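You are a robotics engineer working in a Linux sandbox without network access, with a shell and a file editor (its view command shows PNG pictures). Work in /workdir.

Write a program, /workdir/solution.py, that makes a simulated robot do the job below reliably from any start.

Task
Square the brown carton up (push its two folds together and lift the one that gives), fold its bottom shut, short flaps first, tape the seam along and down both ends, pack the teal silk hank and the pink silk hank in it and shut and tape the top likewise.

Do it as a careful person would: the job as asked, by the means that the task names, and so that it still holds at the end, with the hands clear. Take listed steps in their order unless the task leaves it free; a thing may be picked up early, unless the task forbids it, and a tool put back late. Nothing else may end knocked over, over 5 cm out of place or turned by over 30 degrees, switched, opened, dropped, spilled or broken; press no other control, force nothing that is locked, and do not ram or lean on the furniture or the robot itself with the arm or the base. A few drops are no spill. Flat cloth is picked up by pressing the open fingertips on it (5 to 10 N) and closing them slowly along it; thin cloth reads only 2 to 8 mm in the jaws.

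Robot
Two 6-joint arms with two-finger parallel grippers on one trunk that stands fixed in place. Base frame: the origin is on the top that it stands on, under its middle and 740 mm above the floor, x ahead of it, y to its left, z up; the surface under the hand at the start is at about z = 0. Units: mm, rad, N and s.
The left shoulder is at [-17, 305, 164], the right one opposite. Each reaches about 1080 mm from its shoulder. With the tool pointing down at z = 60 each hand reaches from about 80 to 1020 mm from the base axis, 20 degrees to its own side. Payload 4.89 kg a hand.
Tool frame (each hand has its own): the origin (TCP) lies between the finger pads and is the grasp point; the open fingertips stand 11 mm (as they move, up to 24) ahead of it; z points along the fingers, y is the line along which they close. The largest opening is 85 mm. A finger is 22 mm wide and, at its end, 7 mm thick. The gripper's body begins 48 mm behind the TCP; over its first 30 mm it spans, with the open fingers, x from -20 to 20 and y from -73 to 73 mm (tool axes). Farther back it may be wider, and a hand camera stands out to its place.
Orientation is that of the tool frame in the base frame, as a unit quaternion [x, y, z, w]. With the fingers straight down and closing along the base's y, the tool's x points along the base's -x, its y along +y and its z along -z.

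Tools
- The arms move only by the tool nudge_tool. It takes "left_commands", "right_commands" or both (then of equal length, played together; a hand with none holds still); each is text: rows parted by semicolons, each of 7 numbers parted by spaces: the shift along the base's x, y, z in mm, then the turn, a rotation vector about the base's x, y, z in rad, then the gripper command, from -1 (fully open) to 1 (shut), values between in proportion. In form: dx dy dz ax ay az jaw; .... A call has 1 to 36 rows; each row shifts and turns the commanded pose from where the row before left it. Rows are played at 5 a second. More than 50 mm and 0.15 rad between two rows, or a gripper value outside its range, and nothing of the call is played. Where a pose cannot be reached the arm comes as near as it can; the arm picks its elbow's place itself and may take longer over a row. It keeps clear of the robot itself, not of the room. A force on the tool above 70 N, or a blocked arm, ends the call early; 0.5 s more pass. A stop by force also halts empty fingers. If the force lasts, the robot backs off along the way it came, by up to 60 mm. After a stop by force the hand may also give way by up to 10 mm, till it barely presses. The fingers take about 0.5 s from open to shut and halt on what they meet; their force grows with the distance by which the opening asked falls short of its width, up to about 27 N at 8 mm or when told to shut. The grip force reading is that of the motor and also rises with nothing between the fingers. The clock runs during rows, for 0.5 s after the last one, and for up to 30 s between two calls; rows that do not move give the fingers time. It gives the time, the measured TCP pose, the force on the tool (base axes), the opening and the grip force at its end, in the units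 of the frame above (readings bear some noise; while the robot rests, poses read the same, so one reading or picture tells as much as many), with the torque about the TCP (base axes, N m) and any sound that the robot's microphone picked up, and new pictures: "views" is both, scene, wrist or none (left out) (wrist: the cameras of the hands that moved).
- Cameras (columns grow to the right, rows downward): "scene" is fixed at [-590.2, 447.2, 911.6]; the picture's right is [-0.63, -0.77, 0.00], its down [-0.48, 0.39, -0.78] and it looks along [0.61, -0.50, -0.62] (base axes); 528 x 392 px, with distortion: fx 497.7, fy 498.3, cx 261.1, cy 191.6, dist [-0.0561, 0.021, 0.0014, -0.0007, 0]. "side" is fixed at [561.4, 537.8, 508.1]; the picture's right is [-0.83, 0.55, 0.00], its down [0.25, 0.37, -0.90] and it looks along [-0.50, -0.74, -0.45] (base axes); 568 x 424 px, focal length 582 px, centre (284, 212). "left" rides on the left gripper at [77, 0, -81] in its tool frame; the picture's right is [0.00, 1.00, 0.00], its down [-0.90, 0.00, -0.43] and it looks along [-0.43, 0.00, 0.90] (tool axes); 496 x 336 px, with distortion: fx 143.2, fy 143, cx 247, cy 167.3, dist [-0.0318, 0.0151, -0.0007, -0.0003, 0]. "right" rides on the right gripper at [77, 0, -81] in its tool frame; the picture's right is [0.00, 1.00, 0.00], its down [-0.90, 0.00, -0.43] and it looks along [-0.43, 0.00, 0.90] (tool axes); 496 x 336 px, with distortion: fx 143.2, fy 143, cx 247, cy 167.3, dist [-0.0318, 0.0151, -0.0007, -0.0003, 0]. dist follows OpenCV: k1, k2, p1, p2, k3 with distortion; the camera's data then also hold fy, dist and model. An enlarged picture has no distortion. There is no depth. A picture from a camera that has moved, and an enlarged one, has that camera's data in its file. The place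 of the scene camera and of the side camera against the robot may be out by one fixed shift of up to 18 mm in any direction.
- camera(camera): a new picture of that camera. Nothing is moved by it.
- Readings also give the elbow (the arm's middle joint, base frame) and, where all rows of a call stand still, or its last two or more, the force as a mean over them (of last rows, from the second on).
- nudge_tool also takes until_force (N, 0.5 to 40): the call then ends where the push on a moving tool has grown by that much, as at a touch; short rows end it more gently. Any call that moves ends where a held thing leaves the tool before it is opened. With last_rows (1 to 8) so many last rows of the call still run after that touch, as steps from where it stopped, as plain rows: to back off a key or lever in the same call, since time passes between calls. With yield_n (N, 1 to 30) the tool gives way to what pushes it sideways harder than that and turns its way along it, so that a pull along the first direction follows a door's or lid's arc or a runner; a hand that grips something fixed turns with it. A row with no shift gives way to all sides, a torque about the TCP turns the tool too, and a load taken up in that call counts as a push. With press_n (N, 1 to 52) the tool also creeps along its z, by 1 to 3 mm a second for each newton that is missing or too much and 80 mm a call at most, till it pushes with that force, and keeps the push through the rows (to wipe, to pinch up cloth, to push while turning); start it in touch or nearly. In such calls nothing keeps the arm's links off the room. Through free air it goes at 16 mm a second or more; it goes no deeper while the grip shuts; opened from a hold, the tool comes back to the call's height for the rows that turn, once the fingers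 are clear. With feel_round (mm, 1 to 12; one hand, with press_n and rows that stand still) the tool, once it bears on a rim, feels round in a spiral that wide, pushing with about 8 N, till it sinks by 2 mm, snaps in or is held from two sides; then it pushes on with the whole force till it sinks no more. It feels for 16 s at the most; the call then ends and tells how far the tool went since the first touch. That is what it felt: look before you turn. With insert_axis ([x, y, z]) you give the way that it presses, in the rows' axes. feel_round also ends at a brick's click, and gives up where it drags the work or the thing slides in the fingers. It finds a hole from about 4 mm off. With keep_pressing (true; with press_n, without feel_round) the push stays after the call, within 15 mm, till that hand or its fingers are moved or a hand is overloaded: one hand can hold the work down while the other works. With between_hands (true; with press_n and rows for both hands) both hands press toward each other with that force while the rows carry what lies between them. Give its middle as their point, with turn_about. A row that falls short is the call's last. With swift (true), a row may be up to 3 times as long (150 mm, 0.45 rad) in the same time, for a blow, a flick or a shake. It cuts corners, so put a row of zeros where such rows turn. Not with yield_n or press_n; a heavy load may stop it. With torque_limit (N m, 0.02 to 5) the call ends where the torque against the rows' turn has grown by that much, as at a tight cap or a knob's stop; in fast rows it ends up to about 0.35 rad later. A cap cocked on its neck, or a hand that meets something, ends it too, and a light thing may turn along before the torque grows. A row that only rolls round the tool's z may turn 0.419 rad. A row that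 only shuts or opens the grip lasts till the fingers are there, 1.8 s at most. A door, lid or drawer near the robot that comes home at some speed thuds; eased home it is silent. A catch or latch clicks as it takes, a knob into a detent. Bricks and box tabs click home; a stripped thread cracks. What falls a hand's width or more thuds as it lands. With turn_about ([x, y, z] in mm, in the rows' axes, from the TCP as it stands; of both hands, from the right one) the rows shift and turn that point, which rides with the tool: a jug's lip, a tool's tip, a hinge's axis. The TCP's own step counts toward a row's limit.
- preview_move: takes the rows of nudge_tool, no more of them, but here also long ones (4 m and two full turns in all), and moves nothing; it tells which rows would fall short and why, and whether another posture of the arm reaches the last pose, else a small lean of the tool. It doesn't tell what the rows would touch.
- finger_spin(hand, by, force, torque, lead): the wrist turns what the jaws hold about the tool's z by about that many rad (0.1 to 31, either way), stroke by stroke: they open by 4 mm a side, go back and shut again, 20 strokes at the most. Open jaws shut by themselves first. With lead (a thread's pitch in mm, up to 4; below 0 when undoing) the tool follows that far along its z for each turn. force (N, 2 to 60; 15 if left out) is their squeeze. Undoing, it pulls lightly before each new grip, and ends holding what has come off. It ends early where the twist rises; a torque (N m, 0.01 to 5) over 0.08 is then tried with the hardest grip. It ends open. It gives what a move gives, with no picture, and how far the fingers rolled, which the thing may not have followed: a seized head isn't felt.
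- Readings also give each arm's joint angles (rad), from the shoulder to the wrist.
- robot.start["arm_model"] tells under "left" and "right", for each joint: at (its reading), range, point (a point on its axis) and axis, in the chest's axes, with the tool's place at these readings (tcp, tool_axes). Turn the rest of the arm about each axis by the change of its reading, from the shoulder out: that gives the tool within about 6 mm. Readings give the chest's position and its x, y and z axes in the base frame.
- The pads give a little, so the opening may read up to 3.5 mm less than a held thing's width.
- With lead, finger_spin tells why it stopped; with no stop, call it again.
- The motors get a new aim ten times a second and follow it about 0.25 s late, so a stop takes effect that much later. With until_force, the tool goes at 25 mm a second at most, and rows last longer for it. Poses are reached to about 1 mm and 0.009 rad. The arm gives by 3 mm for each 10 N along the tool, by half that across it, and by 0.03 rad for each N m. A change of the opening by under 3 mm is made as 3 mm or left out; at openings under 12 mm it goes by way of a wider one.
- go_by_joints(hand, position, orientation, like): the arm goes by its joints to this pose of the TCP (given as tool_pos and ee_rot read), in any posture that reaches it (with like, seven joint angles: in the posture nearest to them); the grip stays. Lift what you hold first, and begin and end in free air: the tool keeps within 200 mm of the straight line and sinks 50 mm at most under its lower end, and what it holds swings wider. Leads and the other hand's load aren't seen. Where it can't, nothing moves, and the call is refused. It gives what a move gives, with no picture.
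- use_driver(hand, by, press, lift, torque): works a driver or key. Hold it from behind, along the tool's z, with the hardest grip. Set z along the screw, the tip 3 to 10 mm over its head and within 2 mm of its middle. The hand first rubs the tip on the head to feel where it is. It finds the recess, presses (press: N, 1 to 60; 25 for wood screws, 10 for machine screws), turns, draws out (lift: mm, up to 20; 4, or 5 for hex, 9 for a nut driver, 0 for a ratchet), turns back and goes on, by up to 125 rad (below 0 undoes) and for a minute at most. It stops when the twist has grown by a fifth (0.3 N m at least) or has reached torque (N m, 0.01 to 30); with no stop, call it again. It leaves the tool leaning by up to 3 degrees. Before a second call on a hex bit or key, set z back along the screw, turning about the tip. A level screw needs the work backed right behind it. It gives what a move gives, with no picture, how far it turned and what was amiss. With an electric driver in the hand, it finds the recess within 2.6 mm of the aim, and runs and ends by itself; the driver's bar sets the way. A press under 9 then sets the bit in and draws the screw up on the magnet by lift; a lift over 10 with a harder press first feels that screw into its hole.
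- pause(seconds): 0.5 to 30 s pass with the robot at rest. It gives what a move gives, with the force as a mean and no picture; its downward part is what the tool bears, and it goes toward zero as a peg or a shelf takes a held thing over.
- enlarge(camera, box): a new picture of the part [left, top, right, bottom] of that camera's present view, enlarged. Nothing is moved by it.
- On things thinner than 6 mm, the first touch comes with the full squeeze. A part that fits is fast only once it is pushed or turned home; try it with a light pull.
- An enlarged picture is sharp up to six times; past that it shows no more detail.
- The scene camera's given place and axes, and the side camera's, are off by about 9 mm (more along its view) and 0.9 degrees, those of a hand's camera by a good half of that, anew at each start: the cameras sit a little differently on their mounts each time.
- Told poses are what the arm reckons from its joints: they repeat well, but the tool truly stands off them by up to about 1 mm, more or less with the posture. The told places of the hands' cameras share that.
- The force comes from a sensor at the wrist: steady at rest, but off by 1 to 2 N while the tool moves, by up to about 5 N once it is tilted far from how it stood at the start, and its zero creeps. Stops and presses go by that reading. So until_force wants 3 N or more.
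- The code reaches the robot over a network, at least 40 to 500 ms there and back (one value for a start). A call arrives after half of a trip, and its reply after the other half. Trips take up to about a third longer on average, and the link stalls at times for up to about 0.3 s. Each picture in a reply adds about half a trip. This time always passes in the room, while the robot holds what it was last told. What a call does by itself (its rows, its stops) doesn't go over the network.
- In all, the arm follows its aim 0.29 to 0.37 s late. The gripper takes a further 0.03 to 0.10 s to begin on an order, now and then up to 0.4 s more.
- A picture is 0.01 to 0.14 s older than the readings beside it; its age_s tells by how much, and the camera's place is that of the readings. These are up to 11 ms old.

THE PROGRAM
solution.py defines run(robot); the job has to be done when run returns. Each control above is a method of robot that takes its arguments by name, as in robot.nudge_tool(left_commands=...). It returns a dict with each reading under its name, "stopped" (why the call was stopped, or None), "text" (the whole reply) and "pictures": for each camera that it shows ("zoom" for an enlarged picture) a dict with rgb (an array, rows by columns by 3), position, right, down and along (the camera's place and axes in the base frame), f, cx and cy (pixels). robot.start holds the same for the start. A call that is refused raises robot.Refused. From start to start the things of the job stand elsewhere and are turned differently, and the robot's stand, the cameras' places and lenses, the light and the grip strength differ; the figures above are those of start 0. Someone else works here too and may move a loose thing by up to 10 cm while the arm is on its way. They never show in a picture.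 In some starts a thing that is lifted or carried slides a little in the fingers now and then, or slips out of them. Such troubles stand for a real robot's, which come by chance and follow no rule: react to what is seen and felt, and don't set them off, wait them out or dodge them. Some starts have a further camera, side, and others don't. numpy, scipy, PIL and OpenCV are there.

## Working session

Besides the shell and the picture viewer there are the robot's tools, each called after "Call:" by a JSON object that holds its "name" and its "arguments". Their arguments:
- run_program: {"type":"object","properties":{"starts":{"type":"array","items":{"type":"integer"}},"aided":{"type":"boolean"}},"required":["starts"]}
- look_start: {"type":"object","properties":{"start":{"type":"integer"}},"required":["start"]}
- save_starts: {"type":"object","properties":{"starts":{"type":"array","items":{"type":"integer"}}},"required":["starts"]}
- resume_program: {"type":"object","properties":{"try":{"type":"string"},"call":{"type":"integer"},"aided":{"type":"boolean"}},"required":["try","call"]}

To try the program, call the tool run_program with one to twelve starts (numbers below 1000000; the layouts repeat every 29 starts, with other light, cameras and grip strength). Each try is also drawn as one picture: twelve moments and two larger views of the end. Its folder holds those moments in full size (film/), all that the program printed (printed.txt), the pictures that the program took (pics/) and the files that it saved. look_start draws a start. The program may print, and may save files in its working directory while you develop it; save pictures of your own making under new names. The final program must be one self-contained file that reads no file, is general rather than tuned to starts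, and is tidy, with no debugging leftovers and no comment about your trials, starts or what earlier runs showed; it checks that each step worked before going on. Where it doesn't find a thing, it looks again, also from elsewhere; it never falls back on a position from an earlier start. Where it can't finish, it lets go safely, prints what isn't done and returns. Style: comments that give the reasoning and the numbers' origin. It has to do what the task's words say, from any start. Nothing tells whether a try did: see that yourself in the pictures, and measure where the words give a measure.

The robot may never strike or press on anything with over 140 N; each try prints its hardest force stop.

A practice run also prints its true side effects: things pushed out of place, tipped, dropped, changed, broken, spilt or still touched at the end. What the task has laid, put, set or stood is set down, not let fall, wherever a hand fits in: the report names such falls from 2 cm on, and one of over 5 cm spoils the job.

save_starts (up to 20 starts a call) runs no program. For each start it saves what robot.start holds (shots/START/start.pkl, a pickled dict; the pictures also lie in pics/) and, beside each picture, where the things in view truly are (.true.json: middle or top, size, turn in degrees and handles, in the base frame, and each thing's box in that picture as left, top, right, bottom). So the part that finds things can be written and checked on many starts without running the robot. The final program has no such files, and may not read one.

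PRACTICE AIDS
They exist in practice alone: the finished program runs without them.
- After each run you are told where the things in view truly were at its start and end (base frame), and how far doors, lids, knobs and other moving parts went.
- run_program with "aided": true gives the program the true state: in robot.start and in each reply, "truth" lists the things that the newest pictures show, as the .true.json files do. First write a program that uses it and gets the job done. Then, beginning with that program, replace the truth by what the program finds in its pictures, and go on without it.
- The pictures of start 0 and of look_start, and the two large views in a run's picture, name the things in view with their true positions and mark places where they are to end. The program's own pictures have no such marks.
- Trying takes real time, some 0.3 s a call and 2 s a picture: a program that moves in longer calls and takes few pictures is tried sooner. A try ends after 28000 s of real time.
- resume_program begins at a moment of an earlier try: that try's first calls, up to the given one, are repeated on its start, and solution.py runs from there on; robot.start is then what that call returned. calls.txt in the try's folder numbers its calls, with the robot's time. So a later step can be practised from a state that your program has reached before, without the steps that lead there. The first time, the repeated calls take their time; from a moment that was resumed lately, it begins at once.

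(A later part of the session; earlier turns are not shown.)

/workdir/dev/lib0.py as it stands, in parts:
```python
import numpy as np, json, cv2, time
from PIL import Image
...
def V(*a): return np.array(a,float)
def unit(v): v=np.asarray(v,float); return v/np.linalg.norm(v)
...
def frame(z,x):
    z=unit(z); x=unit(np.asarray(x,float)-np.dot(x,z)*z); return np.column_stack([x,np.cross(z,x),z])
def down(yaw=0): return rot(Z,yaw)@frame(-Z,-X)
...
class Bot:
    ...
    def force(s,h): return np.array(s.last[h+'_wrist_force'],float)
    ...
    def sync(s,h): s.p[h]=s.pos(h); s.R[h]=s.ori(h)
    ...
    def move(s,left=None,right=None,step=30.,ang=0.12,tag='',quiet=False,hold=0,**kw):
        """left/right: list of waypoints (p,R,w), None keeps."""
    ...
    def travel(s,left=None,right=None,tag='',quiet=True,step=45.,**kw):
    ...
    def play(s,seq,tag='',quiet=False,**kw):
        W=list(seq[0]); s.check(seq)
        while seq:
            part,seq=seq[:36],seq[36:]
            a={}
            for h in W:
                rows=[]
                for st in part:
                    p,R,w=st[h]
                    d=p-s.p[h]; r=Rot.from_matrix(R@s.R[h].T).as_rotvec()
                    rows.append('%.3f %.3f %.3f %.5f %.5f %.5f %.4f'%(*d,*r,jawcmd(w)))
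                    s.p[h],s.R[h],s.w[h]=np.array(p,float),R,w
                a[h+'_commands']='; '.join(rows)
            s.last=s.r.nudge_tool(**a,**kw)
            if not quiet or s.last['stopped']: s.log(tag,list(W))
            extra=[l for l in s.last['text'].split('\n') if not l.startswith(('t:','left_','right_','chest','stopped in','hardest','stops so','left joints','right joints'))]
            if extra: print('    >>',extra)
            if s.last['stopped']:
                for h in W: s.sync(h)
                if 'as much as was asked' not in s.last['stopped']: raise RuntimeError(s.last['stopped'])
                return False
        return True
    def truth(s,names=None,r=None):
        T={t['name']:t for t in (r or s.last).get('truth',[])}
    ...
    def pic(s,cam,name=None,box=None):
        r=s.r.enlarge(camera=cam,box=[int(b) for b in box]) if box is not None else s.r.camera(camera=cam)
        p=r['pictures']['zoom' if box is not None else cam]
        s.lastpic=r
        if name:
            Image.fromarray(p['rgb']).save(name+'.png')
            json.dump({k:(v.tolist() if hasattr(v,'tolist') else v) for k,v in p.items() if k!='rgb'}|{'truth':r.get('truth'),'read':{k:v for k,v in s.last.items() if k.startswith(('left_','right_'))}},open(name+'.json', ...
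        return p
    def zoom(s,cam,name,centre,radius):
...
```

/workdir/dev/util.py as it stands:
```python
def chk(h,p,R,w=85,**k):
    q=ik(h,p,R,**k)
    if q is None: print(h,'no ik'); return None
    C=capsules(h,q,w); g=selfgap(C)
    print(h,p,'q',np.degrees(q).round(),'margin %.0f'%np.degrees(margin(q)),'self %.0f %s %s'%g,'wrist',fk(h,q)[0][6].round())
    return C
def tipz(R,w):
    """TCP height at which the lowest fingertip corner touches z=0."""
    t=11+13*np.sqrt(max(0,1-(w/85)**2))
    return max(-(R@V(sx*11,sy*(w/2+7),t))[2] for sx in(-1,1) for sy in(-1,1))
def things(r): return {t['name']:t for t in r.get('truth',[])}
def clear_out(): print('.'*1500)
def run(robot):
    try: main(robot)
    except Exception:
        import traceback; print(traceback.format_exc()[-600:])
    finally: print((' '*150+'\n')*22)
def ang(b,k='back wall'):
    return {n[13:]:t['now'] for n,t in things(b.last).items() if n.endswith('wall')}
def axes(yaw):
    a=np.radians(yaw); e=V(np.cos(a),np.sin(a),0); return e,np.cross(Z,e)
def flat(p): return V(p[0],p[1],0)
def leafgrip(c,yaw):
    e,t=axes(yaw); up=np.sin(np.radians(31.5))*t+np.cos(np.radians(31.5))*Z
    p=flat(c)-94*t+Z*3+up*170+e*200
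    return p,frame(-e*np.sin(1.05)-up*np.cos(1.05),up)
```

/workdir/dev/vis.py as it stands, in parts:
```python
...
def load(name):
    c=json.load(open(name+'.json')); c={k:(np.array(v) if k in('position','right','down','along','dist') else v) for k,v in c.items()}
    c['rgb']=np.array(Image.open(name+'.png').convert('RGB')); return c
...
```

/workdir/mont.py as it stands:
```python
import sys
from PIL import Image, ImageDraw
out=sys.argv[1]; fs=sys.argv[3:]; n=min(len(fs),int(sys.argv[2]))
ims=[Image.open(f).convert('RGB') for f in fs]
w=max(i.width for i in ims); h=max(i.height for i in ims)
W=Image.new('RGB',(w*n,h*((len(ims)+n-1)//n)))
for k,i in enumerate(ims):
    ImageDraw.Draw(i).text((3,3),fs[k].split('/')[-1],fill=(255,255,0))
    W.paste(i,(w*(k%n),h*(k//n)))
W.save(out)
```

View /workdir/runs/017_start8/film.png

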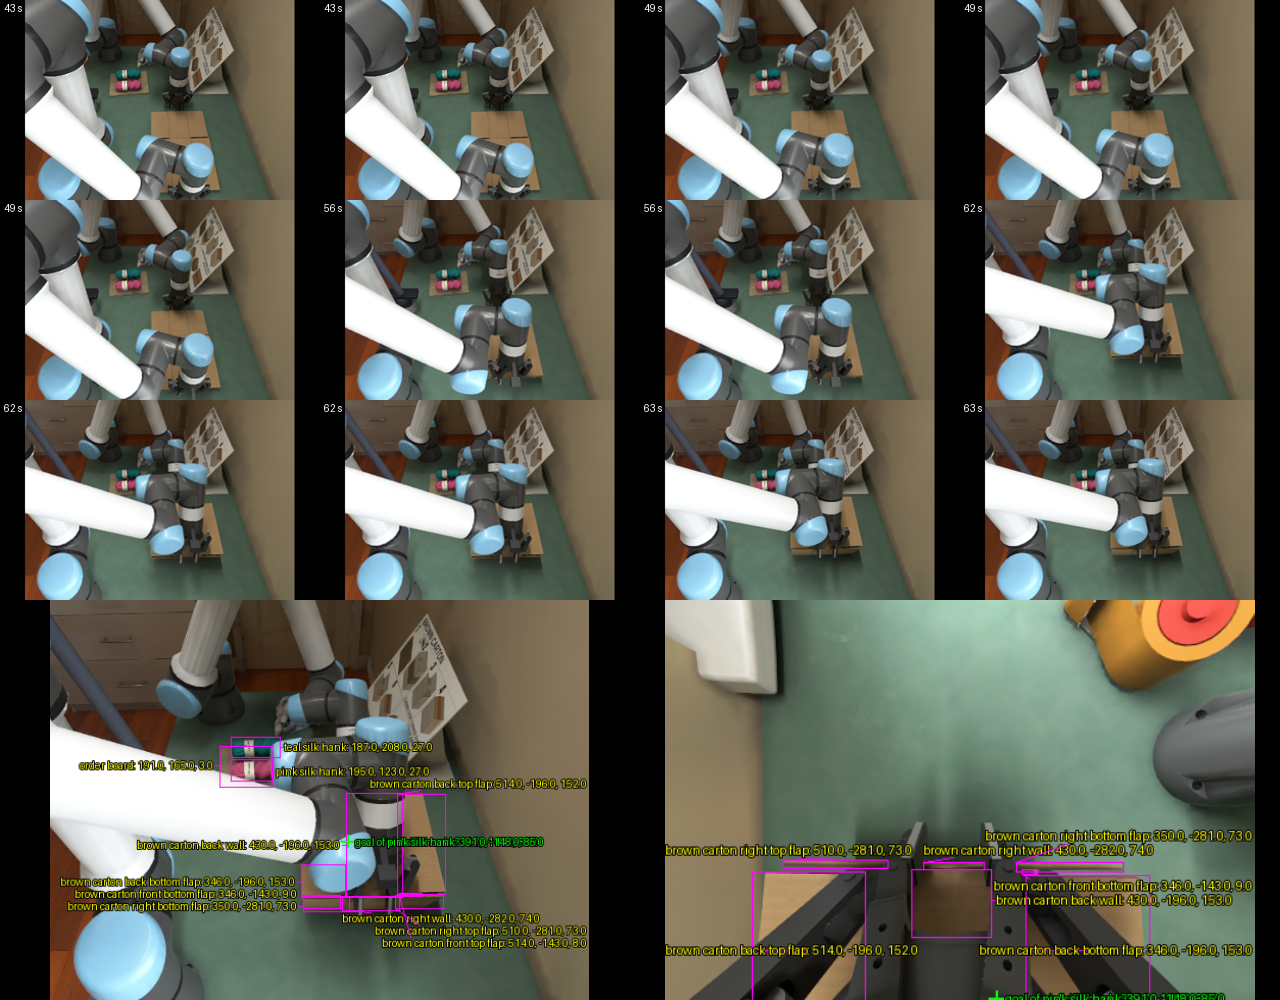

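```bash
cd /workdir/dev; python3 - <<'E'
s=open('lib0.py').read()
s=s.replace("""                for h in W: s.sync(h)
                if 'as much""","""                for h in W: s.sync(h)
                if 'held thing left' in s.last['stopped'] and getattr(s,'goon',True):
                    k=int(re.search(r'row (\\d+)',s.last['stopped']).group(1)) if 'in row' in s.last['stopped'] else len(part)
                    seq=part[max(0,k-2):]+seq; continue
                if 'as much""").replace("import numpy as np, json, cv2, time","import numpy as np, json, cv2, time, re")
open('lib0.py','w').write(s)
E
cat > e.py <<'E'
def main(robot):
    b=Bot(robot)
    C=things(b.last)['brown carton inside']; e,t=axes(C['yaw']); c=flat(C['top'])+39.5*t
    A=c-106*e+4*Z; B=c+106*e+4*Z
    def LP(a,sq): 
        lean=max(0,a-68); r=np.radians(a)
        R=frame(-Z+e*np.tan(np.radians(lean)),-e); tip=R@V(-11,0,21); z=tipz(R,40)+0.5; h=z+tip[2]-4
        d=min(-4,(h*np.cos(r)-4)/np.sin(r)) if a>60 else -4
        p=A+e*(d+sq)-tip; p[2]=z; return p,R,40
    def RP(a,sq):
        R=frame(-Z+e*np.tan(np.radians(0.3*(a-2))),e); r=np.radians(a)
        P=B+142*(np.cos(r)*e+np.sin(r)*Z)+4*e+4*Z
        return P-sq*unit(P-A)-R@V(-11,0,10),R,40
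    b.move(left=LP(2,8),right=RP(2,8),step=3)
    b.move(right=[RP(a,8) for a in (3,4,5,6,8,10)],step=3)
    print(ang(b))
    for a in (20,30,40,50,60,70,80,90,80,70,60,50,60,70,80,90,100,110,120,110,100,90,80,70,60):
        sq=np.interp(a,[10,30,60],[8,3,1.5])
        b.move(left=LP(a,sq),right=RP(a,sq),step=8,hold=2,tag=str(a));print(ang(b).get('left wall'),things(b.last).get('brown carton',{}).get('centre'))
        if a in(90,120): b.zoom('side','a%d'%a,c+50*e+Z*70,200)
    b.zoom('side','a999',c+50*e+Z*70,200)
E
./mk lib0.py kin.py util.py e.py
```

```text
(no output)
```

Call:
{"name": "resume_program", "arguments": {"try": "015_start8", "call": 18, "aided": true}}

```text
start 8: the program ran to its end; ended at 98 s after 33 calls; force stops 0; side effects: post carton right is still touched; picture: runs/018_start8/film.png
truly, at the start (base frame, mm): teal silk hank middle [187.0, 208.0, 27.0], turned 5.0 degrees; brown carton inside top [168.0, -72.0, 79.0], turned -95.0 degrees; pink silk hank middle [195.0, 123.0, 27.0], turned 5.0 degrees; carton leaflet middle [504.0, -201.0, 133.0], turned -94.0 degrees; blue towel middle [290.0, 366.0, 26.0], its own corners [[234.0, 280.0, 9.0], [267.0, 335.0, 1.0], [325.0, 450.0, 1.0], [230.0, 330.0, 14.0]], 16% lying open; brown carton left top flap middle [290.0, -47.0, 8.0], turned to 0.0 degrees (shut 90.0, open 0.0); brown carton front top flap middle [291.0, -82.0, 2.0], turned to 0.0 degrees (shut 90.0, open 0.0); brown carton back top flap middle [278.0, -232.0, 11.0], turned to 0.0 degrees (shut 90.0, open 0.0)
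truly, at the end (base frame, mm): brown carton middle [429.0, -170.0, 2.0], turned -90.0 degrees; teal silk hank middle [187.0, 208.0, 27.0], turned 5.0 degrees; pink silk hank middle [195.0, 123.0, 27.0], turned 5.0 degrees; brown carton left wall middle [429.0, -76.0, 77.0], turned to 75.9 degrees (shut 90.0, open 0.0); brown carton right wall middle [430.0, -300.0, 76.0], turned to 75.9 degrees (shut 90.0, open 0.0); brown carton left bottom flap middle [349.0, -76.0, 77.0], turned to 0.0 degrees (shut 90.0, open 0.0); brown carton right bottom flap middle [350.0, -300.0, 76.0], turned to -0.0 degrees (shut 90.0, open 0.0); brown carton left top flap middle [509.0, -76.0, 77.0], turned to 0.0 degrees (shut 90.0, open 0.0); brown carton right top flap middle [510.0, -299.0, 76.0], turned to -0.0 degrees (shut 90.0, open 0.0); brown carton back wall middle [429.0, -206.0, 151.0], turned to 104.1 degrees (shut 90.0, open 0.0); brown carton back bottom flap middle [346.0, -206.0, 151.0], turned to 0.0 degrees (shut 90.0, open 0.0); brown carton back top flap middle [513.0, -206.0, 151.0], turned to 0.0 degrees (shut 90.0, open 0.0); brown carton front bottom flap middle [346.0, -170.0, 2.0], turned to 0.1 degrees (shut 90.0, open 0.0); brown carton front top flap middle [513.0, -169.0, 2.0], turned to 0.1 degrees (shut 90.0, open 0.0); order board middle [191.0, 165.0, 3.0], turned -85.0 degrees; carton leaflet middle [608.0, 285.0, 133.0], turned -90.0 degrees
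truly, parts that move: brown carton left top flap turns from 90 (shut) to 0 (open) degrees: 0 at the start, 0 to 0 on the way, 0 at the end; brown carton front top flap turns from 90 (shut) to 0 (open) degrees: 0 at the start, 0 to 0.1 on the way, 0.1 at the end; brown carton back top flap turns from 90 (shut) to 0 (open) degrees: 0 at the start, 0 to 0 on the way, 0 at the end; brown carton right wall turns from 90 (shut) to 0 (open) degrees: 2 at the start, 2 to 124 on the way, 75.9 at the end; brown carton left wall turns from 90 (shut) to 0 (open) degrees: 2 at the start, 2 to 124 on the way, 75.9 at the end; brown carton right bottom flap turns from 90 (shut) to 0 (open) degrees: -0 at the start, -0 to -0 on the way, -0 at the end; brown carton right top flap turns from 90 (shut) to 0 (open) degrees: -0 at the start, -0 to -0 on the way, -0 at the end; brown carton left bottom flap turns from 90 (shut) to 0 (open) degrees: 0 at the start, 0 to 0 on the way, 0 at the end
```

```bash
cd /workdir/dev; ./show
```

```text
runs/018_start8
[45.8]  | l [429.3 -21.2  22.9] e[ 0.8 10.8 -0.1] a2.0 F[-0.7 37.4  6.2] w40.3 | r [ 430.2 -411.4   24.5] e[  1.7 -11.5   1.7] a1.6 F[ -0.3 -39.8   0.9] w41.3
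[48.1]  | r [ 429.8 -408.9   44.9] e[  1.3 -11.5   2.4] a1.2 F[ -1.1 -37.9   3.9] w41.3
{'left wall': 10.3, 'right wall': 10.3, 'back wall': 169.7}
[50.0] 20 | l [429.3 -20.4  22.7] e[ 0.8  9.1 -0.3] a1.7 F[ 1.3 33.5  5.1] w40.0 | r [ 430.1 -401.9   70. ] e[ 1.6 -8.9  3.3] a0.9 F[ -0.9 -29.1   7.2] w41.3
20.0 [430.0, -141.0, 2.0]
[51.9] 30 | l [429.4 -20.3  22.6] e[ 0.9  6.7 -0.4] a1.4 F[-0.7 27.4  3.9] w40.0 | r [ 430.2 -391.1   93.7] e[ 1.7 -6.6  3.8] a0.6 F[ -0.9 -22.8   9. ] w41.3
29.8 [430.0, -141.0, 2.0]
[54.4] 40 | l [429.1 -20.3  22.5] e[ 0.6  6.2 -0.5] a1.2 F[ 1.3 22.5  2.8] w40.3 | r [ 430.2 -375.3  115.1] e[ 1.7 -5.1  4.6] a0.4 F[  0.7 -17.6  11.1] w40.6
40.8 [430.0, -142.0, 2.0]
[56.3] 50 | l [429.  -20.6  22.5] e[ 0.5  5.4 -0.5] a1.1 F[ 0.9 21.   2.2] w40.3 | r [ 430.1 -356.7  133.9] e[ 1.6 -4.1  5.4] a0.4 F[ -0.4 -14.8  13. ] w41.3
51.0 [430.0, -143.0, 2.0]
[58.2] 60 | l [428.8 -24.4  22.3] e[ 0.3  1.1 -0.7] a0.5 F[-0.8  6.7  1.1] w40.3 | r [ 429.  -333.2  144.7] e[ 0.5 -1.1  1.5] a0.3 F[ 1.4 -4.7  3.6] w40.3
65.4 [430.0, -148.0, 2.0]
[60.1] 70 | l [429.8 -21.8  23.5] e[1.3 2.3 0.2] a2.2 F[ 0.1 14.2  2.4] w40.0 | r [ 428.7 -312.7  154.7] e[ 0.2 -3.6  0.7] a0.2 F[  0.7 -13.8   0.5] w40.3
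75.9 [430.0, -154.0, 2.0]
[62.0] 80 | l [429.1 -20.9  24.3] e[ 0.6  0.5 -0.5] a0.7 F[0.4 6.1 0.1] w40.0 | r [ 428.6 -286.7  160.8] e[ 0.1 -2.2  0.2] a0.4 F[ 0.5 -5.9 -0.3] w40.3
95.4 [430.0, -176.0, 4.0]
[64.0] 90 | l [428.5 -17.8  25.3] e[ 0.   0.6 -0.2] a0.5 F[-0.1  5.5 -1.1] w40.0 | r [ 428.4 -260.7  163.2] e[-0.1 -1.5  0.2] a0.3 F[ 1.1 -5.9 -0.6] w40.3
104.6 [429.0, -171.0, 10.0]
[66.3] 80 | l [429.2 -21.1  24.2] e[ 0.7  0.3 -0.6] a0.3 F[ 0.2  4.3 -0.5] w40.0 | r [ 428.8 -286.   161. ] e[ 0.3 -1.5  0.4] a0.3 F[ 1.  -3.1 -0.5] w40.3
98.1 [430.0, -182.0, 4.0]
[68.2] 70 | l [429.1 -23.6  23.9] e[0.6 0.5 0.6] a1.1 F[0.4 6.2 3.5] w40.0 | r [ 429.4 -310.5  156.2] e[ 0.9 -1.4  2.2] a0.3 F[-0.1 -5.3  4.5] w40.3
88.2 [430.0, -182.0, 2.0]
[70.1] 60 | l [428.8 -26.2  22.3] e[ 0.3 -0.7 -0.7] a0.2 F[0.3 0.3 0.1] w40.0 | r [ 428.4 -332.9  143.6] e[-0.1 -0.8  0.4] a0.5 F[ 1.  -0.2 -0.1] w40.3
69.1 [429.0, -155.0, 2.0]
[72.0] 50 | l [429.  -27.1  22.4] e[ 0.5 -1.1 -0.6] a0.1 F[0.4 1.9 0.4] w40.0 | r [ 428.6 -353.4  128.7] e[ 0.1 -0.8  0.2] a0.3 F[ 0.7 -0.7  0.4] w40.3
58.6 [429.0, -150.0, 2.0]
[73.9] 60 | l [428.8 -26.4  22.2] e[ 0.3 -0.9 -0.8] a0.2 F[0.  0.7 0.5] w40.0 | r [ 429.  -332.8  143.2] e[ 0.5 -0.7 -0. ] a0.6 F[ 0.6 -1.1 -0.3] w40.3
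66.9 [429.0, -150.0, 2.0]
[75.8] 70 | l [429.3 -22.2  24.6] e[0.8 1.9 1.3] a2.1 F[ 0.  12.1  5.1] w40.0 | r [ 429.2 -312.3  154.1] e[ 0.7 -3.2  0.1] a0.3 F[  0.7 -11.1  -0.5] w40.0
79.9 [429.0, -162.0, 2.0]
[77.8] 80 | l [428.9 -21.4  24.2] e[ 0.4 -0.  -0.6] a0.5 F[ 0.4  5.2 -0.9] w40.0 | r [ 429.2 -286.3  160.8] e[ 0.7 -1.8  0.2] a0.3 F[ 0.6 -4.7 -0.2] w40.3
98.4 [429.0, -183.0, 7.0]
[79.7] 90 | l [428.4 -18.4  24.9] e[-0.1  0.  -0.6] a0.4 F[0.2 5.7 1.3] w40.0 | r [ 428.8 -261.1  163.1] e[ 0.3 -1.9  0.1] a0.5 F[ 1.3 -4.8 -0.7] w40.3
106.5 [428.0, -178.0, 13.0]
[81.9] 100 | l [428.8 -14.   25.2] e[ 0.3  0.3 -0.2] a0.6 F[ 1.3  7.3 -0.2] w40.0 | r [ 428.9 -236.   161.8] e[ 0.4 -2.2  0.7] a0.3 F[ 1.2 -5.4 -0.6] w40.0
111.8 [428.0, -164.0, 16.0]
[83.8] 110 | l [428.9  -9.8  24.3] e[ 0.4 -0.3 -0.3] a0.5 F[ 1.7  8.6 -1. ] w40.0 | r [ 429.  -210.7  154.7] e[ 0.5 -1.5 -0.1] a0.4 F[ 1.4 -5.4 -0.2] w40.0
115.6 [428.0, -146.0, 10.0]
    !! {'lefttable': (-6, 'cam')}
[85.7] 120 | l [428.5  -4.7  23.2] e[ 0.  -0.7  0.2] a0.2 F[0.9 6.2 0. ] w40.0 | r [ 428.9 -186.7  145. ] e[ 0.4 -0.7  0.5] a0.3 F[ 1.4 -2.2  1. ] w40.3
124.0 [429.0, -144.0, 9.0]
    !! {'lefttable': (0, 'cam')}
[87.9] 110 | l [428.2 -10.   25.3] e[-0.3 -0.5  0.7] a0.5 F[ 0.8  8.3 -0.5] w40.0 | r [ 428.1 -210.6  154.8] e[-0.4 -1.4 -0. ] a0.3 F[ 1.3 -3.5  0. ] w40.3
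117.1 [429.0, -153.0, 8.0]
[89.8] 100 | l [428.9 -14.8  26. ] e[ 0.4 -0.5  0.6] a0.4 F[ 1.   6.9 -0.4] w40.0 | r [ 428.9 -235.5  161.5] e[ 0.4 -1.7  0.4] a0.2 F[ 1.5 -3.3 -0.9] w40.0
111.1 [429.0, -165.0, 7.0]
[91.7] 90 | l [428.6 -18.2  25.9] e[0.1 0.2 0.4] a1.0 F[ 0.8  9.1 -0.9] w40.0 | r [ 428.9 -260.3  165.5] e[ 0.4 -1.1  2.5] a0.2 F[ 0.7 -5.   6. ] w40.3
101.9 [429.0, -169.0, 4.0]
[93.9] 80 | l [429.  -20.6  26.4] e[0.5 0.8 1.6] a1.1 F[0.5 8.4 3.7] w40.0 | r [ 429.2 -286.5  163.2] e[ 0.7 -2.   2.6] a0.1 F[ 1.8 -5.1  6.3] w40.3
91.6 [429.0, -170.0, 2.0]
[95.8] 70 | l [430.  -23.7  26.2] e[1.5 0.4 2.9] a1.8 F[1.1 9.2 7.8] w40.0 | r [ 429.4 -311.   158.3] e[ 0.9 -1.9  4.3] a0.2 F[ 1.6 -8.9  9.8] w40.6
82.7 [429.0, -170.0, 2.0]
[97.7] 60 | l [428.8 -26.5  22.2] e[ 0.3 -1.  -0.8] a0.2 F[-0.1  0.5  0.8] w40.0 | r [ 429.1 -332.5  143.5] e[ 0.6 -0.4  0.3] a0.3 F[ 0.5  0.  -0.2] w40.3
75.9 [429.0, -170.0, 2.0]
51 97.8 s enlarge
04:27:26
```

```bash
cd /workdir/dev; cat > e.py <<'E'
def main(robot):
    b=Bot(robot)
    C=things(b.last)['brown carton inside']; e,t=axes(C['yaw']); c=flat(C['top'])+39.5*t
    A=c-106*e+4*Z; B=c+106*e+4*Z
    def st(): print('   ',ang(b).get('left wall'),things(b.last).get('brown carton',{}).get('centre'))
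    def LP(a,sq): 
        lean=np.clip(a-50,0,44); r=np.radians(a)
        R=frame(-Z+e*np.tan(np.radians(lean)),-e); tip=R@V(-11,0,21); z=tipz(R,40)+0.5; h=z+tip[2]-4
        d=(h*np.cos(r)-4)/np.sin(r) if a>60 else -4
        p=A+e*(d+sq)-tip; p[2]=z; return p,R,40
    def RP(a,sq):
        R=frame(-Z+e*np.tan(np.radians(0.25*(a-2))),e); r=np.radians(a)
        P=B+142*(np.cos(r)*e+np.sin(r)*Z)+4*e+4*Z
        return P-sq*unit(P-A)-R@V(-11,0,10),R,40
    b.move(left=LP(2,8),right=RP(2,8),step=3)
    b.move(right=[RP(a,8) for a in (3,4,5,6,8,10)],step=3)
    for a in (20,30,40,50,60,50,40,30,20,30,40,50,60,70,80,90,80,70,60,50,40,30,40,50,60,70,80,90,100,108,100,90,80,70,60,50,40,30):
        sq=np.interp(a,[10,20,30,60],[8,0,-1,-1])
        b.move(left=LP(a,sq),right=RP(a,sq),step=10,hold=3,tag=str(a),quiet=1)
        w=ang(b).get('left wall'); F=b.force('right'); r=np.radians(w)
        print(a,w,things(b.last).get('brown carton',{}).get('centre'),F,b.force('left'),'tang %.1f'%(F@(np.sin(r)*e-np.cos(r)*Z)))
E
./mk lib0.py kin.py util.py e.py
```

```text
(no output)
```

Call:
{"name": "resume_program", "arguments": {"try": "015_start8", "call": 18, "aided": true}}

```text
start 8: the program ran to its end; ended at 121 s after 40 calls; force stops 0; side effects: none; picture: runs/019_start8/film.png
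truly, at the start (base frame, mm): teal silk hank middle [187.0, 208.0, 27.0], turned 5.0 degrees; brown carton inside top [168.0, -72.0, 79.0], turned -95.0 degrees; pink silk hank middle [195.0, 123.0, 27.0], turned 5.0 degrees; carton leaflet middle [504.0, -201.0, 133.0], turned -94.0 degrees; blue towel middle [290.0, 366.0, 26.0], its own corners [[234.0, 280.0, 9.0], [267.0, 335.0, 1.0], [325.0, 450.0, 1.0], [230.0, 330.0, 14.0]], 16% lying open; brown carton left top flap middle [290.0, -47.0, 8.0], turned to 0.0 degrees (shut 90.0, open 0.0); brown carton front top flap middle [291.0, -82.0, 2.0], turned to 0.0 degrees (shut 90.0, open 0.0); brown carton back top flap middle [278.0, -232.0, 11.0], turned to 0.0 degrees (shut 90.0, open 0.0)
truly, at the end (base frame, mm): brown carton middle [428.0, -147.0, 2.0], turned -90.0 degrees; teal silk hank middle [187.0, 208.0, 27.0], turned 5.0 degrees; brown carton inside top [388.0, -147.0, 79.0], turned -90.0 degrees; pink silk hank middle [195.0, 123.0, 27.0], turned 5.0 degrees; brown carton left wall middle [428.0, -83.0, 63.0], turned to 51.0 degrees (shut 90.0, open 0.0); brown carton right wall middle [428.0, -306.0, 61.0], turned to 51.0 degrees (shut 90.0, open 0.0); brown carton left top flap middle [508.0, -83.0, 63.0], turned to 0.0 degrees (shut 90.0, open 0.0); brown carton left bottom flap middle [348.0, -83.0, 63.0], turned to 0.0 degrees (shut 90.0, open 0.0); brown carton right top flap middle [508.0, -306.0, 61.0], turned to -0.0 degrees (shut 90.0, open 0.0); brown carton right bottom flap middle [348.0, -306.0, 61.0], turned to -0.0 degrees (shut 90.0, open 0.0); brown carton front top flap middle [512.0, -147.0, 2.0], turned to 0.1 degrees (shut 90.0, open 0.0); brown carton front bottom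 flap middle [344.0, -147.0, 2.0], turned to 0.1 degrees (shut 90.0, open 0.0); brown carton back wall middle [428.0, -241.0, 122.0], turned to 129.0 degrees (shut 90.0, open 0.0); brown carton back top flap middle [512.0, -241.0, 122.0], turned to 0.0 degrees (shut 90.0, open 0.0); brown carton back bottom flap middle [344.0, -241.0, 122.0], turned to 0.0 degrees (shut 90.0, open 0.0); order board middle [191.0, 165.0, 3.0], turned -85.0 degrees
truly, parts that move: brown carton left top flap turns from 90 (shut) to 0 (open) degrees: 0 at the start, 0 to 0 on the way, 0 at the end; brown carton front top flap turns from 90 (shut) to 0 (open) degrees: 0 at the start, 0 to 0.1 on the way, 0.1 at the end; brown carton back top flap turns from 90 (shut) to 0 (open) degrees: 0 at the start, 0 to 0 on the way, 0 at the end; brown carton right wall turns from 90 (shut) to 0 (open) degrees: 2 at the start, 2 to 109.6 on the way, 51 at the end; brown carton left wall turns from 90 (shut) to 0 (open) degrees: 2 at the start, 2 to 109.6 on the way, 51 at the end; brown carton right bottom flap turns from 90 (shut) to 0 (open) degrees: -0 at the start, -0 to -0 on the way, -0 at the end; brown carton right top flap turns from 90 (shut) to 0 (open) degrees: -0 at the start, -0 to -0 on the way, -0 at the end; brown carton left bottom flap turns from 90 (shut) to 0 (open) degrees: 0 at the start, 0 to 0 on the way, 0 at the end
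```

```bash
cd /workdir/dev; ./show
```

```text
runs/019_start8
[45.8]  | l [429.4 -21.2  22.8] e[ 0.9 10.8 -0.2] a2.0 F[-0.5 37.9  5.7] w40.3 | r [ 430.1 -411.5   24.4] e[  1.6 -11.6   1.6] a1.6 F[ -0.2 -39.5   1. ] w41.3
[48.1]  | r [ 430.1 -408.9   45.2] e[  1.6 -11.4   2.8] a0.9 F[ -1.  -36.3   3.5] w41.3
20 19.5 [430.0, -141.0, 2.0] [  0.7 -14.1   2.1] [ 0.6 15.9  2.9] tang 2.7
30 29.2 [430.0, -141.0, 2.0] [  0.9 -11.2   3.4] [ 0.8 13.4  2.2] tang 2.5
40 39.0 [430.0, -142.0, 2.0] [  0.3 -12.    5.7] [ 0.4 13.2  2.4] tang 3.1
50 49.6 [430.0, -142.0, 2.0] [  0.8 -11.8   9.7] [ 1.1 13.1  2.3] tang 2.7
60 62.5 [430.0, -144.0, 4.0] [ 1.3 -5.2  4. ] [ 0.6  7.2 -0.5] tang 2.8
50 53.0 [429.0, -145.0, 2.0] [ 1.1 -3.   2.1] [-0.3  4.3 -0.1] tang 1.1
40 43.4 [429.0, -145.0, 2.0] [ 0.7 -2.6  1.8] [-0.4  3.7 -0.3] tang 0.5
30 33.9 [430.0, -144.0, 2.0] [ 0.1 -4.5  2.4] [-0.1  5.7  1.7] tang 0.5
20 24.1 [430.0, -143.0, 2.0] [ 0.8 -8.1  3.6] [0.  7.2 2.3] tang 0.0
30 33.8 [429.0, -144.0, 2.0] [ 0.  -5.7  2.1] [0.1 7.  2.1] tang 1.4
40 43.7 [429.0, -145.0, 2.0] [ 0.3 -3.9  1.5] [0.7 3.9 1.6] tang 1.6
50 53.6 [429.0, -145.0, 2.0] [ 0.8 -3.8  1.4] [0.1 4.2 1.3] tang 2.2
60 64.2 [429.0, -146.0, 4.0] [ 0.6 -2.1 -0.2] [ 0.5  2.5 -0.6] tang 2.0
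70 74.9 [429.0, -147.0, 6.0] [ 0.6 -2.1 -0.5] [0.3 2.3 0.2] tang 2.2
80 85.1 [429.0, -146.0, 8.0] [ 0.6 -1.9 -0.5] [0.9 4.5 0.9] tang 1.9
90 94.7 [429.0, -145.0, 10.0] [ 0.9 -1.9 -0.4] [0.8 3.3 0.2] tang 1.9
80 85.0 [430.0, -146.0, 8.0] [ 0.8 -0.8 -0.4] [1.  4.5 0.3] tang 0.8
70 75.3 [429.0, -148.0, 5.0] [ 0.5 -0.9  0.1] [1.  2.5 0.5] tang 0.8
60 63.8 [428.0, -147.0, 2.0] [ 0.6 -0.8  0.2] [-0.7  1.9  1.1] tang 0.6
50 54.4 [428.0, -146.0, 2.0] [ 0.5 -0.6  0. ] [-0.4  1.4  0.1] tang 0.5
40 45.4 [428.0, -146.0, 2.0] [ 0.5 -0.9  0.9] [0.  1.  0.6] tang 0.0
30 36.0 [428.0, -145.0, 2.0] [ 0.5 -2.   1.4] [-0.1  1.9  1. ] tang 0.0
40 45.2 [428.0, -146.0, 2.0] [ 0.6 -0.5 -0.6] [-0.2  0.6  0.3] tang 0.8
50 54.4 [428.0, -147.0, 2.0] [ 0.2 -0.8 -0.6] [-0.6  0.9  0. ] tang 1.0
60 63.8 [428.0, -147.0, 2.0] [ 0.6 -1.  -0.8] [-0.1  0.6  1.3] tang 1.3
70 74.1 [428.0, -149.0, 2.0] [ 0.7 -0.8 -0.7] [0.5 2.  0.9] tang 1.0
80 83.4 [428.0, -149.0, 2.0] [ 0.7 -1.5 -0.8] [1.1 3.9 2. ] tang 1.6
90 92.6 [428.0, -149.0, 3.0] [ 0.8 -1.3 -0.6] [1.5 3.9 1. ] tang 1.3
100 102.1 [428.0, -150.0, 3.0] [ 1.3 -1.6 -0.2] [ 0.9  4.2 -0.5] tang 1.5
108 109.6 [429.0, -149.0, 3.0] [ 1.2 -1.6 -0.4] [ 1.3  3.9 -0.7] tang 1.4
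100 102.0 [428.0, -149.0, 3.0] [ 1.  -1.2 -0.4] [0.6 5.4 0.5] tang 1.1
90 92.9 [428.0, -149.0, 2.0] [ 0.4 -0.9 -0.3] [1.2 4.2 0.6] tang 0.9
80 83.6 [428.0, -150.0, 2.0] [ 0.8 -0.8 -0.5] [1.5 3.2 0.1] tang 0.9
70 74.1 [428.0, -149.0, 2.0] [ 0.6 -0.4 -0.2] [1.  2.3 0.6] tang 0.4
60 65.0 [428.0, -149.0, 2.0] [0.8 0.1 0.1] [0.7 1.7 1.1] tang -0.1
50 55.1 [428.0, -148.0, 2.0] [ 0.2 -0.1 -0.2] [-0.4  1.   0.6] tang 0.2
40 51.0 [428.0, -147.0, 2.0] [ 0.5 -0.1  0.2] [-0.3  0.9  0.6] tang -0.0
30 51.0 [428.0, -147.0, 2.0] [0.5 0.5 0.4] [-0.1  0.8  0.8] tang -0.6
58 120.7 s nudge_tool
04:29:18
```

```bash
cd /workdir/dev; cat > /tmp/g.py <<'E'
exec(open('lib0.py').read()); exec(open('kin.py').read()); exec(open('util.py').read())
import glob
for s in range(29):
    T={t['name']:t for f in glob.glob(f'/workdir/shots/{s}/pics/*.true.json') for t in json.load(open(f))['things']}
    g=T.get('red tape gun')
    if not g: continue
    u,v=axes(g['yaw']); p=np.array(g['centre'])-50*u-16.7*v
    print(s,g['centre'],g['yaw'],'r',round(np.hypot(*(p-BASE)[:2])),end=' ')
    for sg in (1,-1): chk('right',p,frame(-Z,sg*u),50)
E
python3 /tmp/g.py; ls ../runs/004_start17 ../runs/004_start17/pics ../runs/003_start5
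```

```text
0 [254.0, -604.0, 29.0] 2.0 r 249 right [ 204.6 -622.4   29. ] q [-87. -22. 159. 137.  90.  91.] margin 5 self 26 base w0 wrist [ 205. -622.  271.]
right [ 204.6 -622.4   29. ] q [-87. -22. 159. 137.  90. -89.] margin 5 self 26 base w0 wrist [ 205. -622.  271.]
2 [183.0, -546.0, 29.0] -2.0 r 158 right [ 132.4 -560.9   29. ] q [-121.  -73.  166.   92.   90.   61.] margin -2 self -29 base w0 wrist [ 132. -561.  271.]
right [ 132.4 -560.9   29. ] q [-121.  -73.  166.   92.   90. -119.] margin -2 self -29 base w0 wrist [ 132. -561.  271.]
3 [159.0, -586.0, 29.0] 3.0 r 192 right [ 109.9 -605.3   29. ] q [-119.  -46.  165.  118.   90.   58.] margin -1 self -22 base w0 wrist [ 110. -605.  271.]
right [ 109.9 -605.3   29. ] q [-119.  -46.  165.  118.   90. -122.] margin -1 self -22 base w0 wrist [ 110. -605.  271.]
5 [151.0, -570.0, 29.0] 0.0 r 172 right [ 101.  -586.7   29. ] q [-127.  -61.  166.  104.   90.   53.] margin -2 self -31 base w0 wrist [ 101. -587.  271.]
right [ 101.  -586.7   29. ] q [-127.  -61.  166.  104.   90. -127.] margin -2 self -31 base w0 wrist [ 101. -587.  271.]
6 [223.0, -589.0, 29.0] -1.0 r 216 right [ 172.7 -604.8   29. ] q [-97. -33. 163. 129.  90.  84.] margin 1 self -4 base w0 wrist [ 173. -605.  271.]
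right [ 172.7 -604.8   29. ] q [-97. -33. 163. 129.  90. -96.] margin 1 self -4 base w0 wrist [ 173. -605.  271.]
9 [254.0, -590.0, 29.0] 18.0 r 252 right [ 211.6 -621.3   29. ] q [-85. -21. 158. 138.  90.  77.] margin 6 self 29 base w0 wrist [ 212. -621.  271.]
right [ 211.6 -621.3   29. ] q [ -85.  -21.  158.  138.   90. -103.] margin 6 self 29 base w0 wrist [ 212. -621.  271.]
10 [179.0, -578.0, 29.0] 7.0 r 194 right [ 131.4 -600.7   29. ] q [-112.  -45.  165.  120.   90.   61.] margin -1 self -21 base w0 wrist [ 131. -601.  271.]
right [ 131.4 -600.7   29. ] q [-112.  -45.  165.  120.   90. -119.] margin -1 self -21 base w0 wrist [ 131. -601.  271.]
12 [252.0, -590.0, 29.0] 13.0 r 246 right [ 207.  -617.5   29. ] q [-86. -22. 159. 137.  90.  81.] margin 5 self 23 base w0 wrist [ 207. -618.  271.]
right [ 207.  -617.5   29. ] q [-86. -22. 159. 137.  90. -99.] margin 5 self 23 base w0 wrist [ 207. -618.  271.]
13 [192.0, -554.0, 29.0] -1.0 r 171 right [ 141.7 -569.8   29. ] q [-113.  -62.  166.  104.   90.   68.] margin -2 self -31 base w0 wrist [ 142. -570.  271.]
right [ 141.7 -569.8   29. ] q [-113.  -62.  166.  104.   90. -112.] margin -2 self -31 base w0 wrist [ 142. -570.  271.]
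14 [151.0, -570.0, 29.0] 0.0 r 172 right [ 101.  -586.7   29. ] q [-127.  -61.  166.  104.   90.   53.] margin -2 self -31 base w0 wrist [ 101. -587.  271.]
right [ 101.  -586.7   29. ] q [-127.  -61.  166.  104.   90. -127.] margin -2 self -31 base w0 wrist [ 101. -587.  271.]
16 [219.0, -596.0, 29.0] 11.0 r 231 right [ 173.1 -621.9   29. ] q [-96. -27. 161. 134.  90.  73.] margin 3 self 9 base w0 wrist [ 173. -622.  271.]
right [ 173.1 -621.9   29. ] q [ -96.  -27.  161.  134.   90. -107.] margin 3 self 9 base w0 wrist [ 173. -622.  271.]
17 [228.0, -606.0, 29.0] 2.0 r 236 right [ 178.6 -624.4   29. ] q [-94. -26. 160. 135.  90.  84.] margin 4 self 14 base w0 wrist [ 179. -624.  271.]
right [ 178.6 -624.4   29. ] q [-94. -26. 160. 135.  90. -96.] margin 4 self 14 base w0 wrist [ 179. -624.  271.]
18 [178.0, -561.0, 29.0] 7.0 r 178 right [ 130.4 -583.7   29. ] q [-115.  -56.  165.  110.   90.   58.] margin -1 self -29 base w0 wrist [ 130. -584.  271.]
right [ 130.4 -583.7   29. ] q [-115.  -56.  165.  110.   90. -122.] margin -1 self -29 base w0 wrist [ 130. -584.  271.]
20 [202.0, -604.0, 29.0] -6.0 r 215 right [ 150.5 -615.4   29. ] q [-104.  -34.  163.  129.   90.   82.] margin 1 self -5 base w0 wrist [ 151. -615.  271.]
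right [ 150.5 -615.4   29. ] q [-104.  -34.  163.  129.   90.  -98.] margin 1 self -5 base w0 wrist [ 151. -615.  271.]
23 [200.0, -591.0, 29.0] -3.0 r 205 right [ 149.2 -605.1   29. ] q [-105.  -39.  164.  125.   90.   78.] margin 0 self -13 base w0 wrist [ 149. -605.  271.]
right [ 149.2 -605.1   29. ] q [-105.  -39.  164.  125.   90. -102.] margin 0 self -13 base w0 wrist [ 149. -605.  271.]
24 [115.0, -617.0, 29.0] 10.0 r 222 right [  68.7 -642.1   29. ] q [-125.  -31.  162.  131.   90.   45.] margin 2 self 1 base w0 wrist [  69. -642.  271.]
right [  68.7 -642.1   29. ] q [-125.  -31.  162.  131.   90. -135.] margin 2 self 1 base w0 wrist [  69. -642.  271.]
25 [137.0, -580.0, 29.0] 11.0 r 189 right [  91.1 -605.9   29. ] q [-126.  -49.  165.  116.   90.   43.] margin -1 self -24 base w0 wrist [  91. -606.  271.]
right [  91.1 -605.9   29. ] q [-126.  -49.  165.  116.   90. -137.] margin -1 self -24 base w0 wrist [  91. -606.  271.]
27 [146.0, -565.0, 29.0] -9.0 r 157 right [  94.  -573.7   29. ] q [-136.  -74.  165.   91.   90.   53.] margin -1 self -29 base w0 wrist [  94. -574.  271.]
right [  94.  -573.7   29. ] q [-136.  -74.  165.   91.   90. -127.] margin -1 self -29 base w0 wrist [  94. -574.  271.]
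28 [181.0, -573.0, 29.0] 5.0 r 189 right [ 132.6 -594.    29. ] q [-113.  -49.  165.  116.   90.   62.] margin -1 self -24 base w0 wrist [ 133. -594.  271.]
right [ 132.6 -594.    29. ] q [-113.  -49.  165.  116.   90. -118.] margin -1 self -24 base w0 wrist [ 133. -594.  271.]
../runs/003_start5:
calls.txt
film
film.png
pics
printed.txt
solution.py
z0.png
z1.png
z2.png
z3.png
z4.png

../runs/004_start17:
a0.json
a0.png
a1.json
a1.png
a2.json
a2.png
a3.json
a3.png
a4.json
a4.png
a5.json
a5.png
calls.txt
film
film.png
pics
printed.txt
solution.py

../runs/004_start17/pics:
000_left.json
000_left.png
000_right.json
000_right.png
000_scene.json
000_scene.png
000_side.json
000_side.png
004_right.json
004_right.png
005_zoom.json
005_zoom.png
006_zoom.json
006_zoom.png
007_zoom.json
007_zoom.png
010_zoom.json
010_zoom.png
012_zoom.json
012_zoom.png
```

```bash
cd /workdir/dev; cat > e.py <<'E'
def main(robot):
    b=Bot(robot)
    b.travel(right=(V(300,-620,200),down(0),60))
    b.pic('right','a1'); g=b.truth(['gun'],b.lastpic)['red tape gun']; print(g)
    u,v=axes(g['yaw']); p=np.array(g['centre'])-50*u-16.7*v
    for tl in (-60,-45,-30,0,30,45):
      for sg in (1,-1): print(tl,sg,end=' ');chk('right',p,frame(-Z+u*np.tan(np.radians(tl)),sg*u),50)
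E
./mk lib0.py kin.py util.py e.py
```

```text
(no output)
```

Call:
{"name": "resume_program", "arguments": {"try": "015_start8", "call": 14, "aided": true}}

```text
start 8: the program ran to its end; ended at 39 s after 2 calls; force stops 0; side effects: none; picture: runs/020_start8/film.png
truly, at the start (base frame, mm): teal silk hank middle [187.0, 208.0, 27.0], turned 5.0 degrees; brown carton inside top [168.0, -72.0, 79.0], turned -95.0 degrees; pink silk hank middle [195.0, 123.0, 27.0], turned 5.0 degrees; carton leaflet middle [504.0, -201.0, 133.0], turned -94.0 degrees; blue towel middle [290.0, 366.0, 26.0], its own corners [[234.0, 280.0, 9.0], [267.0, 335.0, 1.0], [325.0, 450.0, 1.0], [230.0, 330.0, 14.0]], 16% lying open; brown carton left top flap middle [290.0, -47.0, 8.0], turned to 0.0 degrees (shut 90.0, open 0.0); brown carton front top flap middle [291.0, -82.0, 2.0], turned to 0.0 degrees (shut 90.0, open 0.0); brown carton back top flap middle [278.0, -232.0, 11.0], turned to 0.0 degrees (shut 90.0, open 0.0)
truly, at the end (base frame, mm): teal silk hank middle [187.0, 208.0, 27.0], turned 5.0 degrees; brown carton inside top [389.0, -145.0, 79.0], turned -90.0 degrees; pink silk hank middle [195.0, 123.0, 27.0], turned 5.0 degrees; brown carton left wall middle [429.0, -110.0, 8.0], turned to 2.0 degrees (shut 90.0, open 0.0); brown carton back wall middle [429.0, -295.0, 11.0], turned to 178.0 degrees (shut 90.0, open 0.0); brown carton front top flap middle [513.0, -145.0, 2.0], turned to 0.1 degrees (shut 90.0, open 0.0); brown carton front bottom flap middle [345.0, -145.0, 2.0], turned to 0.0 degrees (shut 90.0, open 0.0); brown carton left top flap middle [509.0, -110.0, 8.0], turned to 0.0 degrees (shut 90.0, open 0.0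); brown carton left bottom flap middle [349.0, -110.0, 8.0], turned to 0.0 degrees (shut 90.0, open 0.0); brown carton back top flap middle [513.0, -295.0, 11.0], turned to 0.0 degrees (shut 90.0, open 0.0); brown carton back bottom flap middle [345.0, -295.0, 11.0], turned to 0.0 degrees (shut 90.0, open 0.0); brown carton right wall middle [429.0, -330.0, 4.0], turned to 2.0 degrees (shut 90.0, open 0.0); brown carton right top flap middle [509.0, -330.0, 4.0], turned to -0.0 degrees (shut 90.0, open 0.0); brown carton right bottom flap middle [349.0, -330.0, 4.0], turned to -0.0 degrees (shut 90.0, open 0.0); red tape gun middle [126.0, -575.0, 29.0], turned -4.0 degrees
truly, parts that move: brown carton left top flap turns from 90 (shut) to 0 (open) degrees: 0 at the start, 0 to 0 on the way, 0 at the end; brown carton front top flap turns from 90 (shut) to 0 (open) degrees: 0 at the start, 0 to 0.1 on the way, 0.1 at the end; brown carton back top flap turns from 90 (shut) to 0 (open) degrees: 0 at the start, 0 to 0 on the way, 0 at the end; brown carton left wall turns from 90 (shut) to 0 (open) degrees: 2 at the start, 2 to 2 on the way, 2 at the end; brown carton left bottom flap turns from 90 (shut) to 0 (open) degrees: 0 at the start, 0 to 0 on the way, 0 at the end; brown carton front bottom flap turns from 90 (shut) to 0 (open) degrees: 0 at the start, 0 to 0 on the way, 0 at the end; brown carton right top flap turns from 90 (shut) to 0 (open) degrees: -0 at the start, -0 to -0 on the way, -0 at the end; brown carton right wall turns from 90 (shut) to 0 (open) degrees: 2 at the start, 2 to 2 on the way, 2 at the end
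```

```bash
cd /workdir/dev; ./show; python3 ../mont.py /tmp/m2.png 3 ../runs/004_start17/a*.png
```

```text
runs/020_start8
    T  red tape gun: [126.0, -575.0, 29.0] yaw-4.0 tilt0;
{'name': 'red tape gun', 'centre': [126.0, -575.0, 29.0], 'size': [307.0, 125.0, 58.0], 'yaw': -4.0, 'tilt': 0, 'foot_top_z': [0.0, 58.0], 'handles': [[31.0, -586.0, 29.0]]}
-60 1 right [  75.  -588.2   29. ] q [-67.   8. 154. 124. 140. 136.] margin 10 self 47 fo w2 wrist [ 284. -603.  150.]
-60 -1 right [  75.  -588.2   29. ] q [-67.   8. 154. 124. 140. -44.] margin 10 self 1 fo cam wrist [ 284. -603.  150.]
-45 1 right [  75.  -588.2   29. ] q [-75.  -5. 160. 138. 132. 116.] margin 4 self 21 up w1 wrist [ 246. -600.  200.]
-45 -1 right [  75.  -588.2   29. ] q [-75.  -5. 160. 138. 132. -64.] margin 4 self 21 up w1 wrist [ 246. -600.  200.]
-30 1 right [  75.  -588.2   29. ] q [-89. -21. 165. 142. 120.  95.] margin -1 self -16 base w0 wrist [ 196. -597.  239.]
-30 -1 right [  75.  -588.2   29. ] q [-89. -21. 165. 142. 120. -85.] margin -1 self -16 base w0 wrist [ 196. -597.  239.]
0 1 right [  75.  -588.2   29. ] q [-137.  -64.  166.  102.   90.   47.] margin -2 self -31 base w0 wrist [  75. -588.  271.]
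0 -1 right [  75.  -588.2   29. ] q [-137.  -64.  166.  102.   90. -133.] margin -2 self -31 base w0 wrist [  75. -588.  271.]
30 1 right [  75.  -588.2   29. ] q [-168.  -45.  162.   88.   82.   14.] margin 2 self -66 sh cam wrist [ -46. -580.  239.]
30 -1 right [  75.  -588.2   29. ] q [-168.  -45.  162.   88.   82. -166.] margin 2 self -18 sh w2 wrist [ -46. -580.  239.]
45 1 right [  75.  -588.2   29. ] q [-172.  -23.  160.   92.   82.    8.] margin -2 self -65 sh cam wrist [ -96. -576.  200.]
45 -1 right [  75.  -588.2   29. ] q [-172.  -23.  160.   92.   82. -172.] margin -2 self -1 sh w2 wrist [ -96. -576.  200.]
16 38.5 s camera
04:30:56
```

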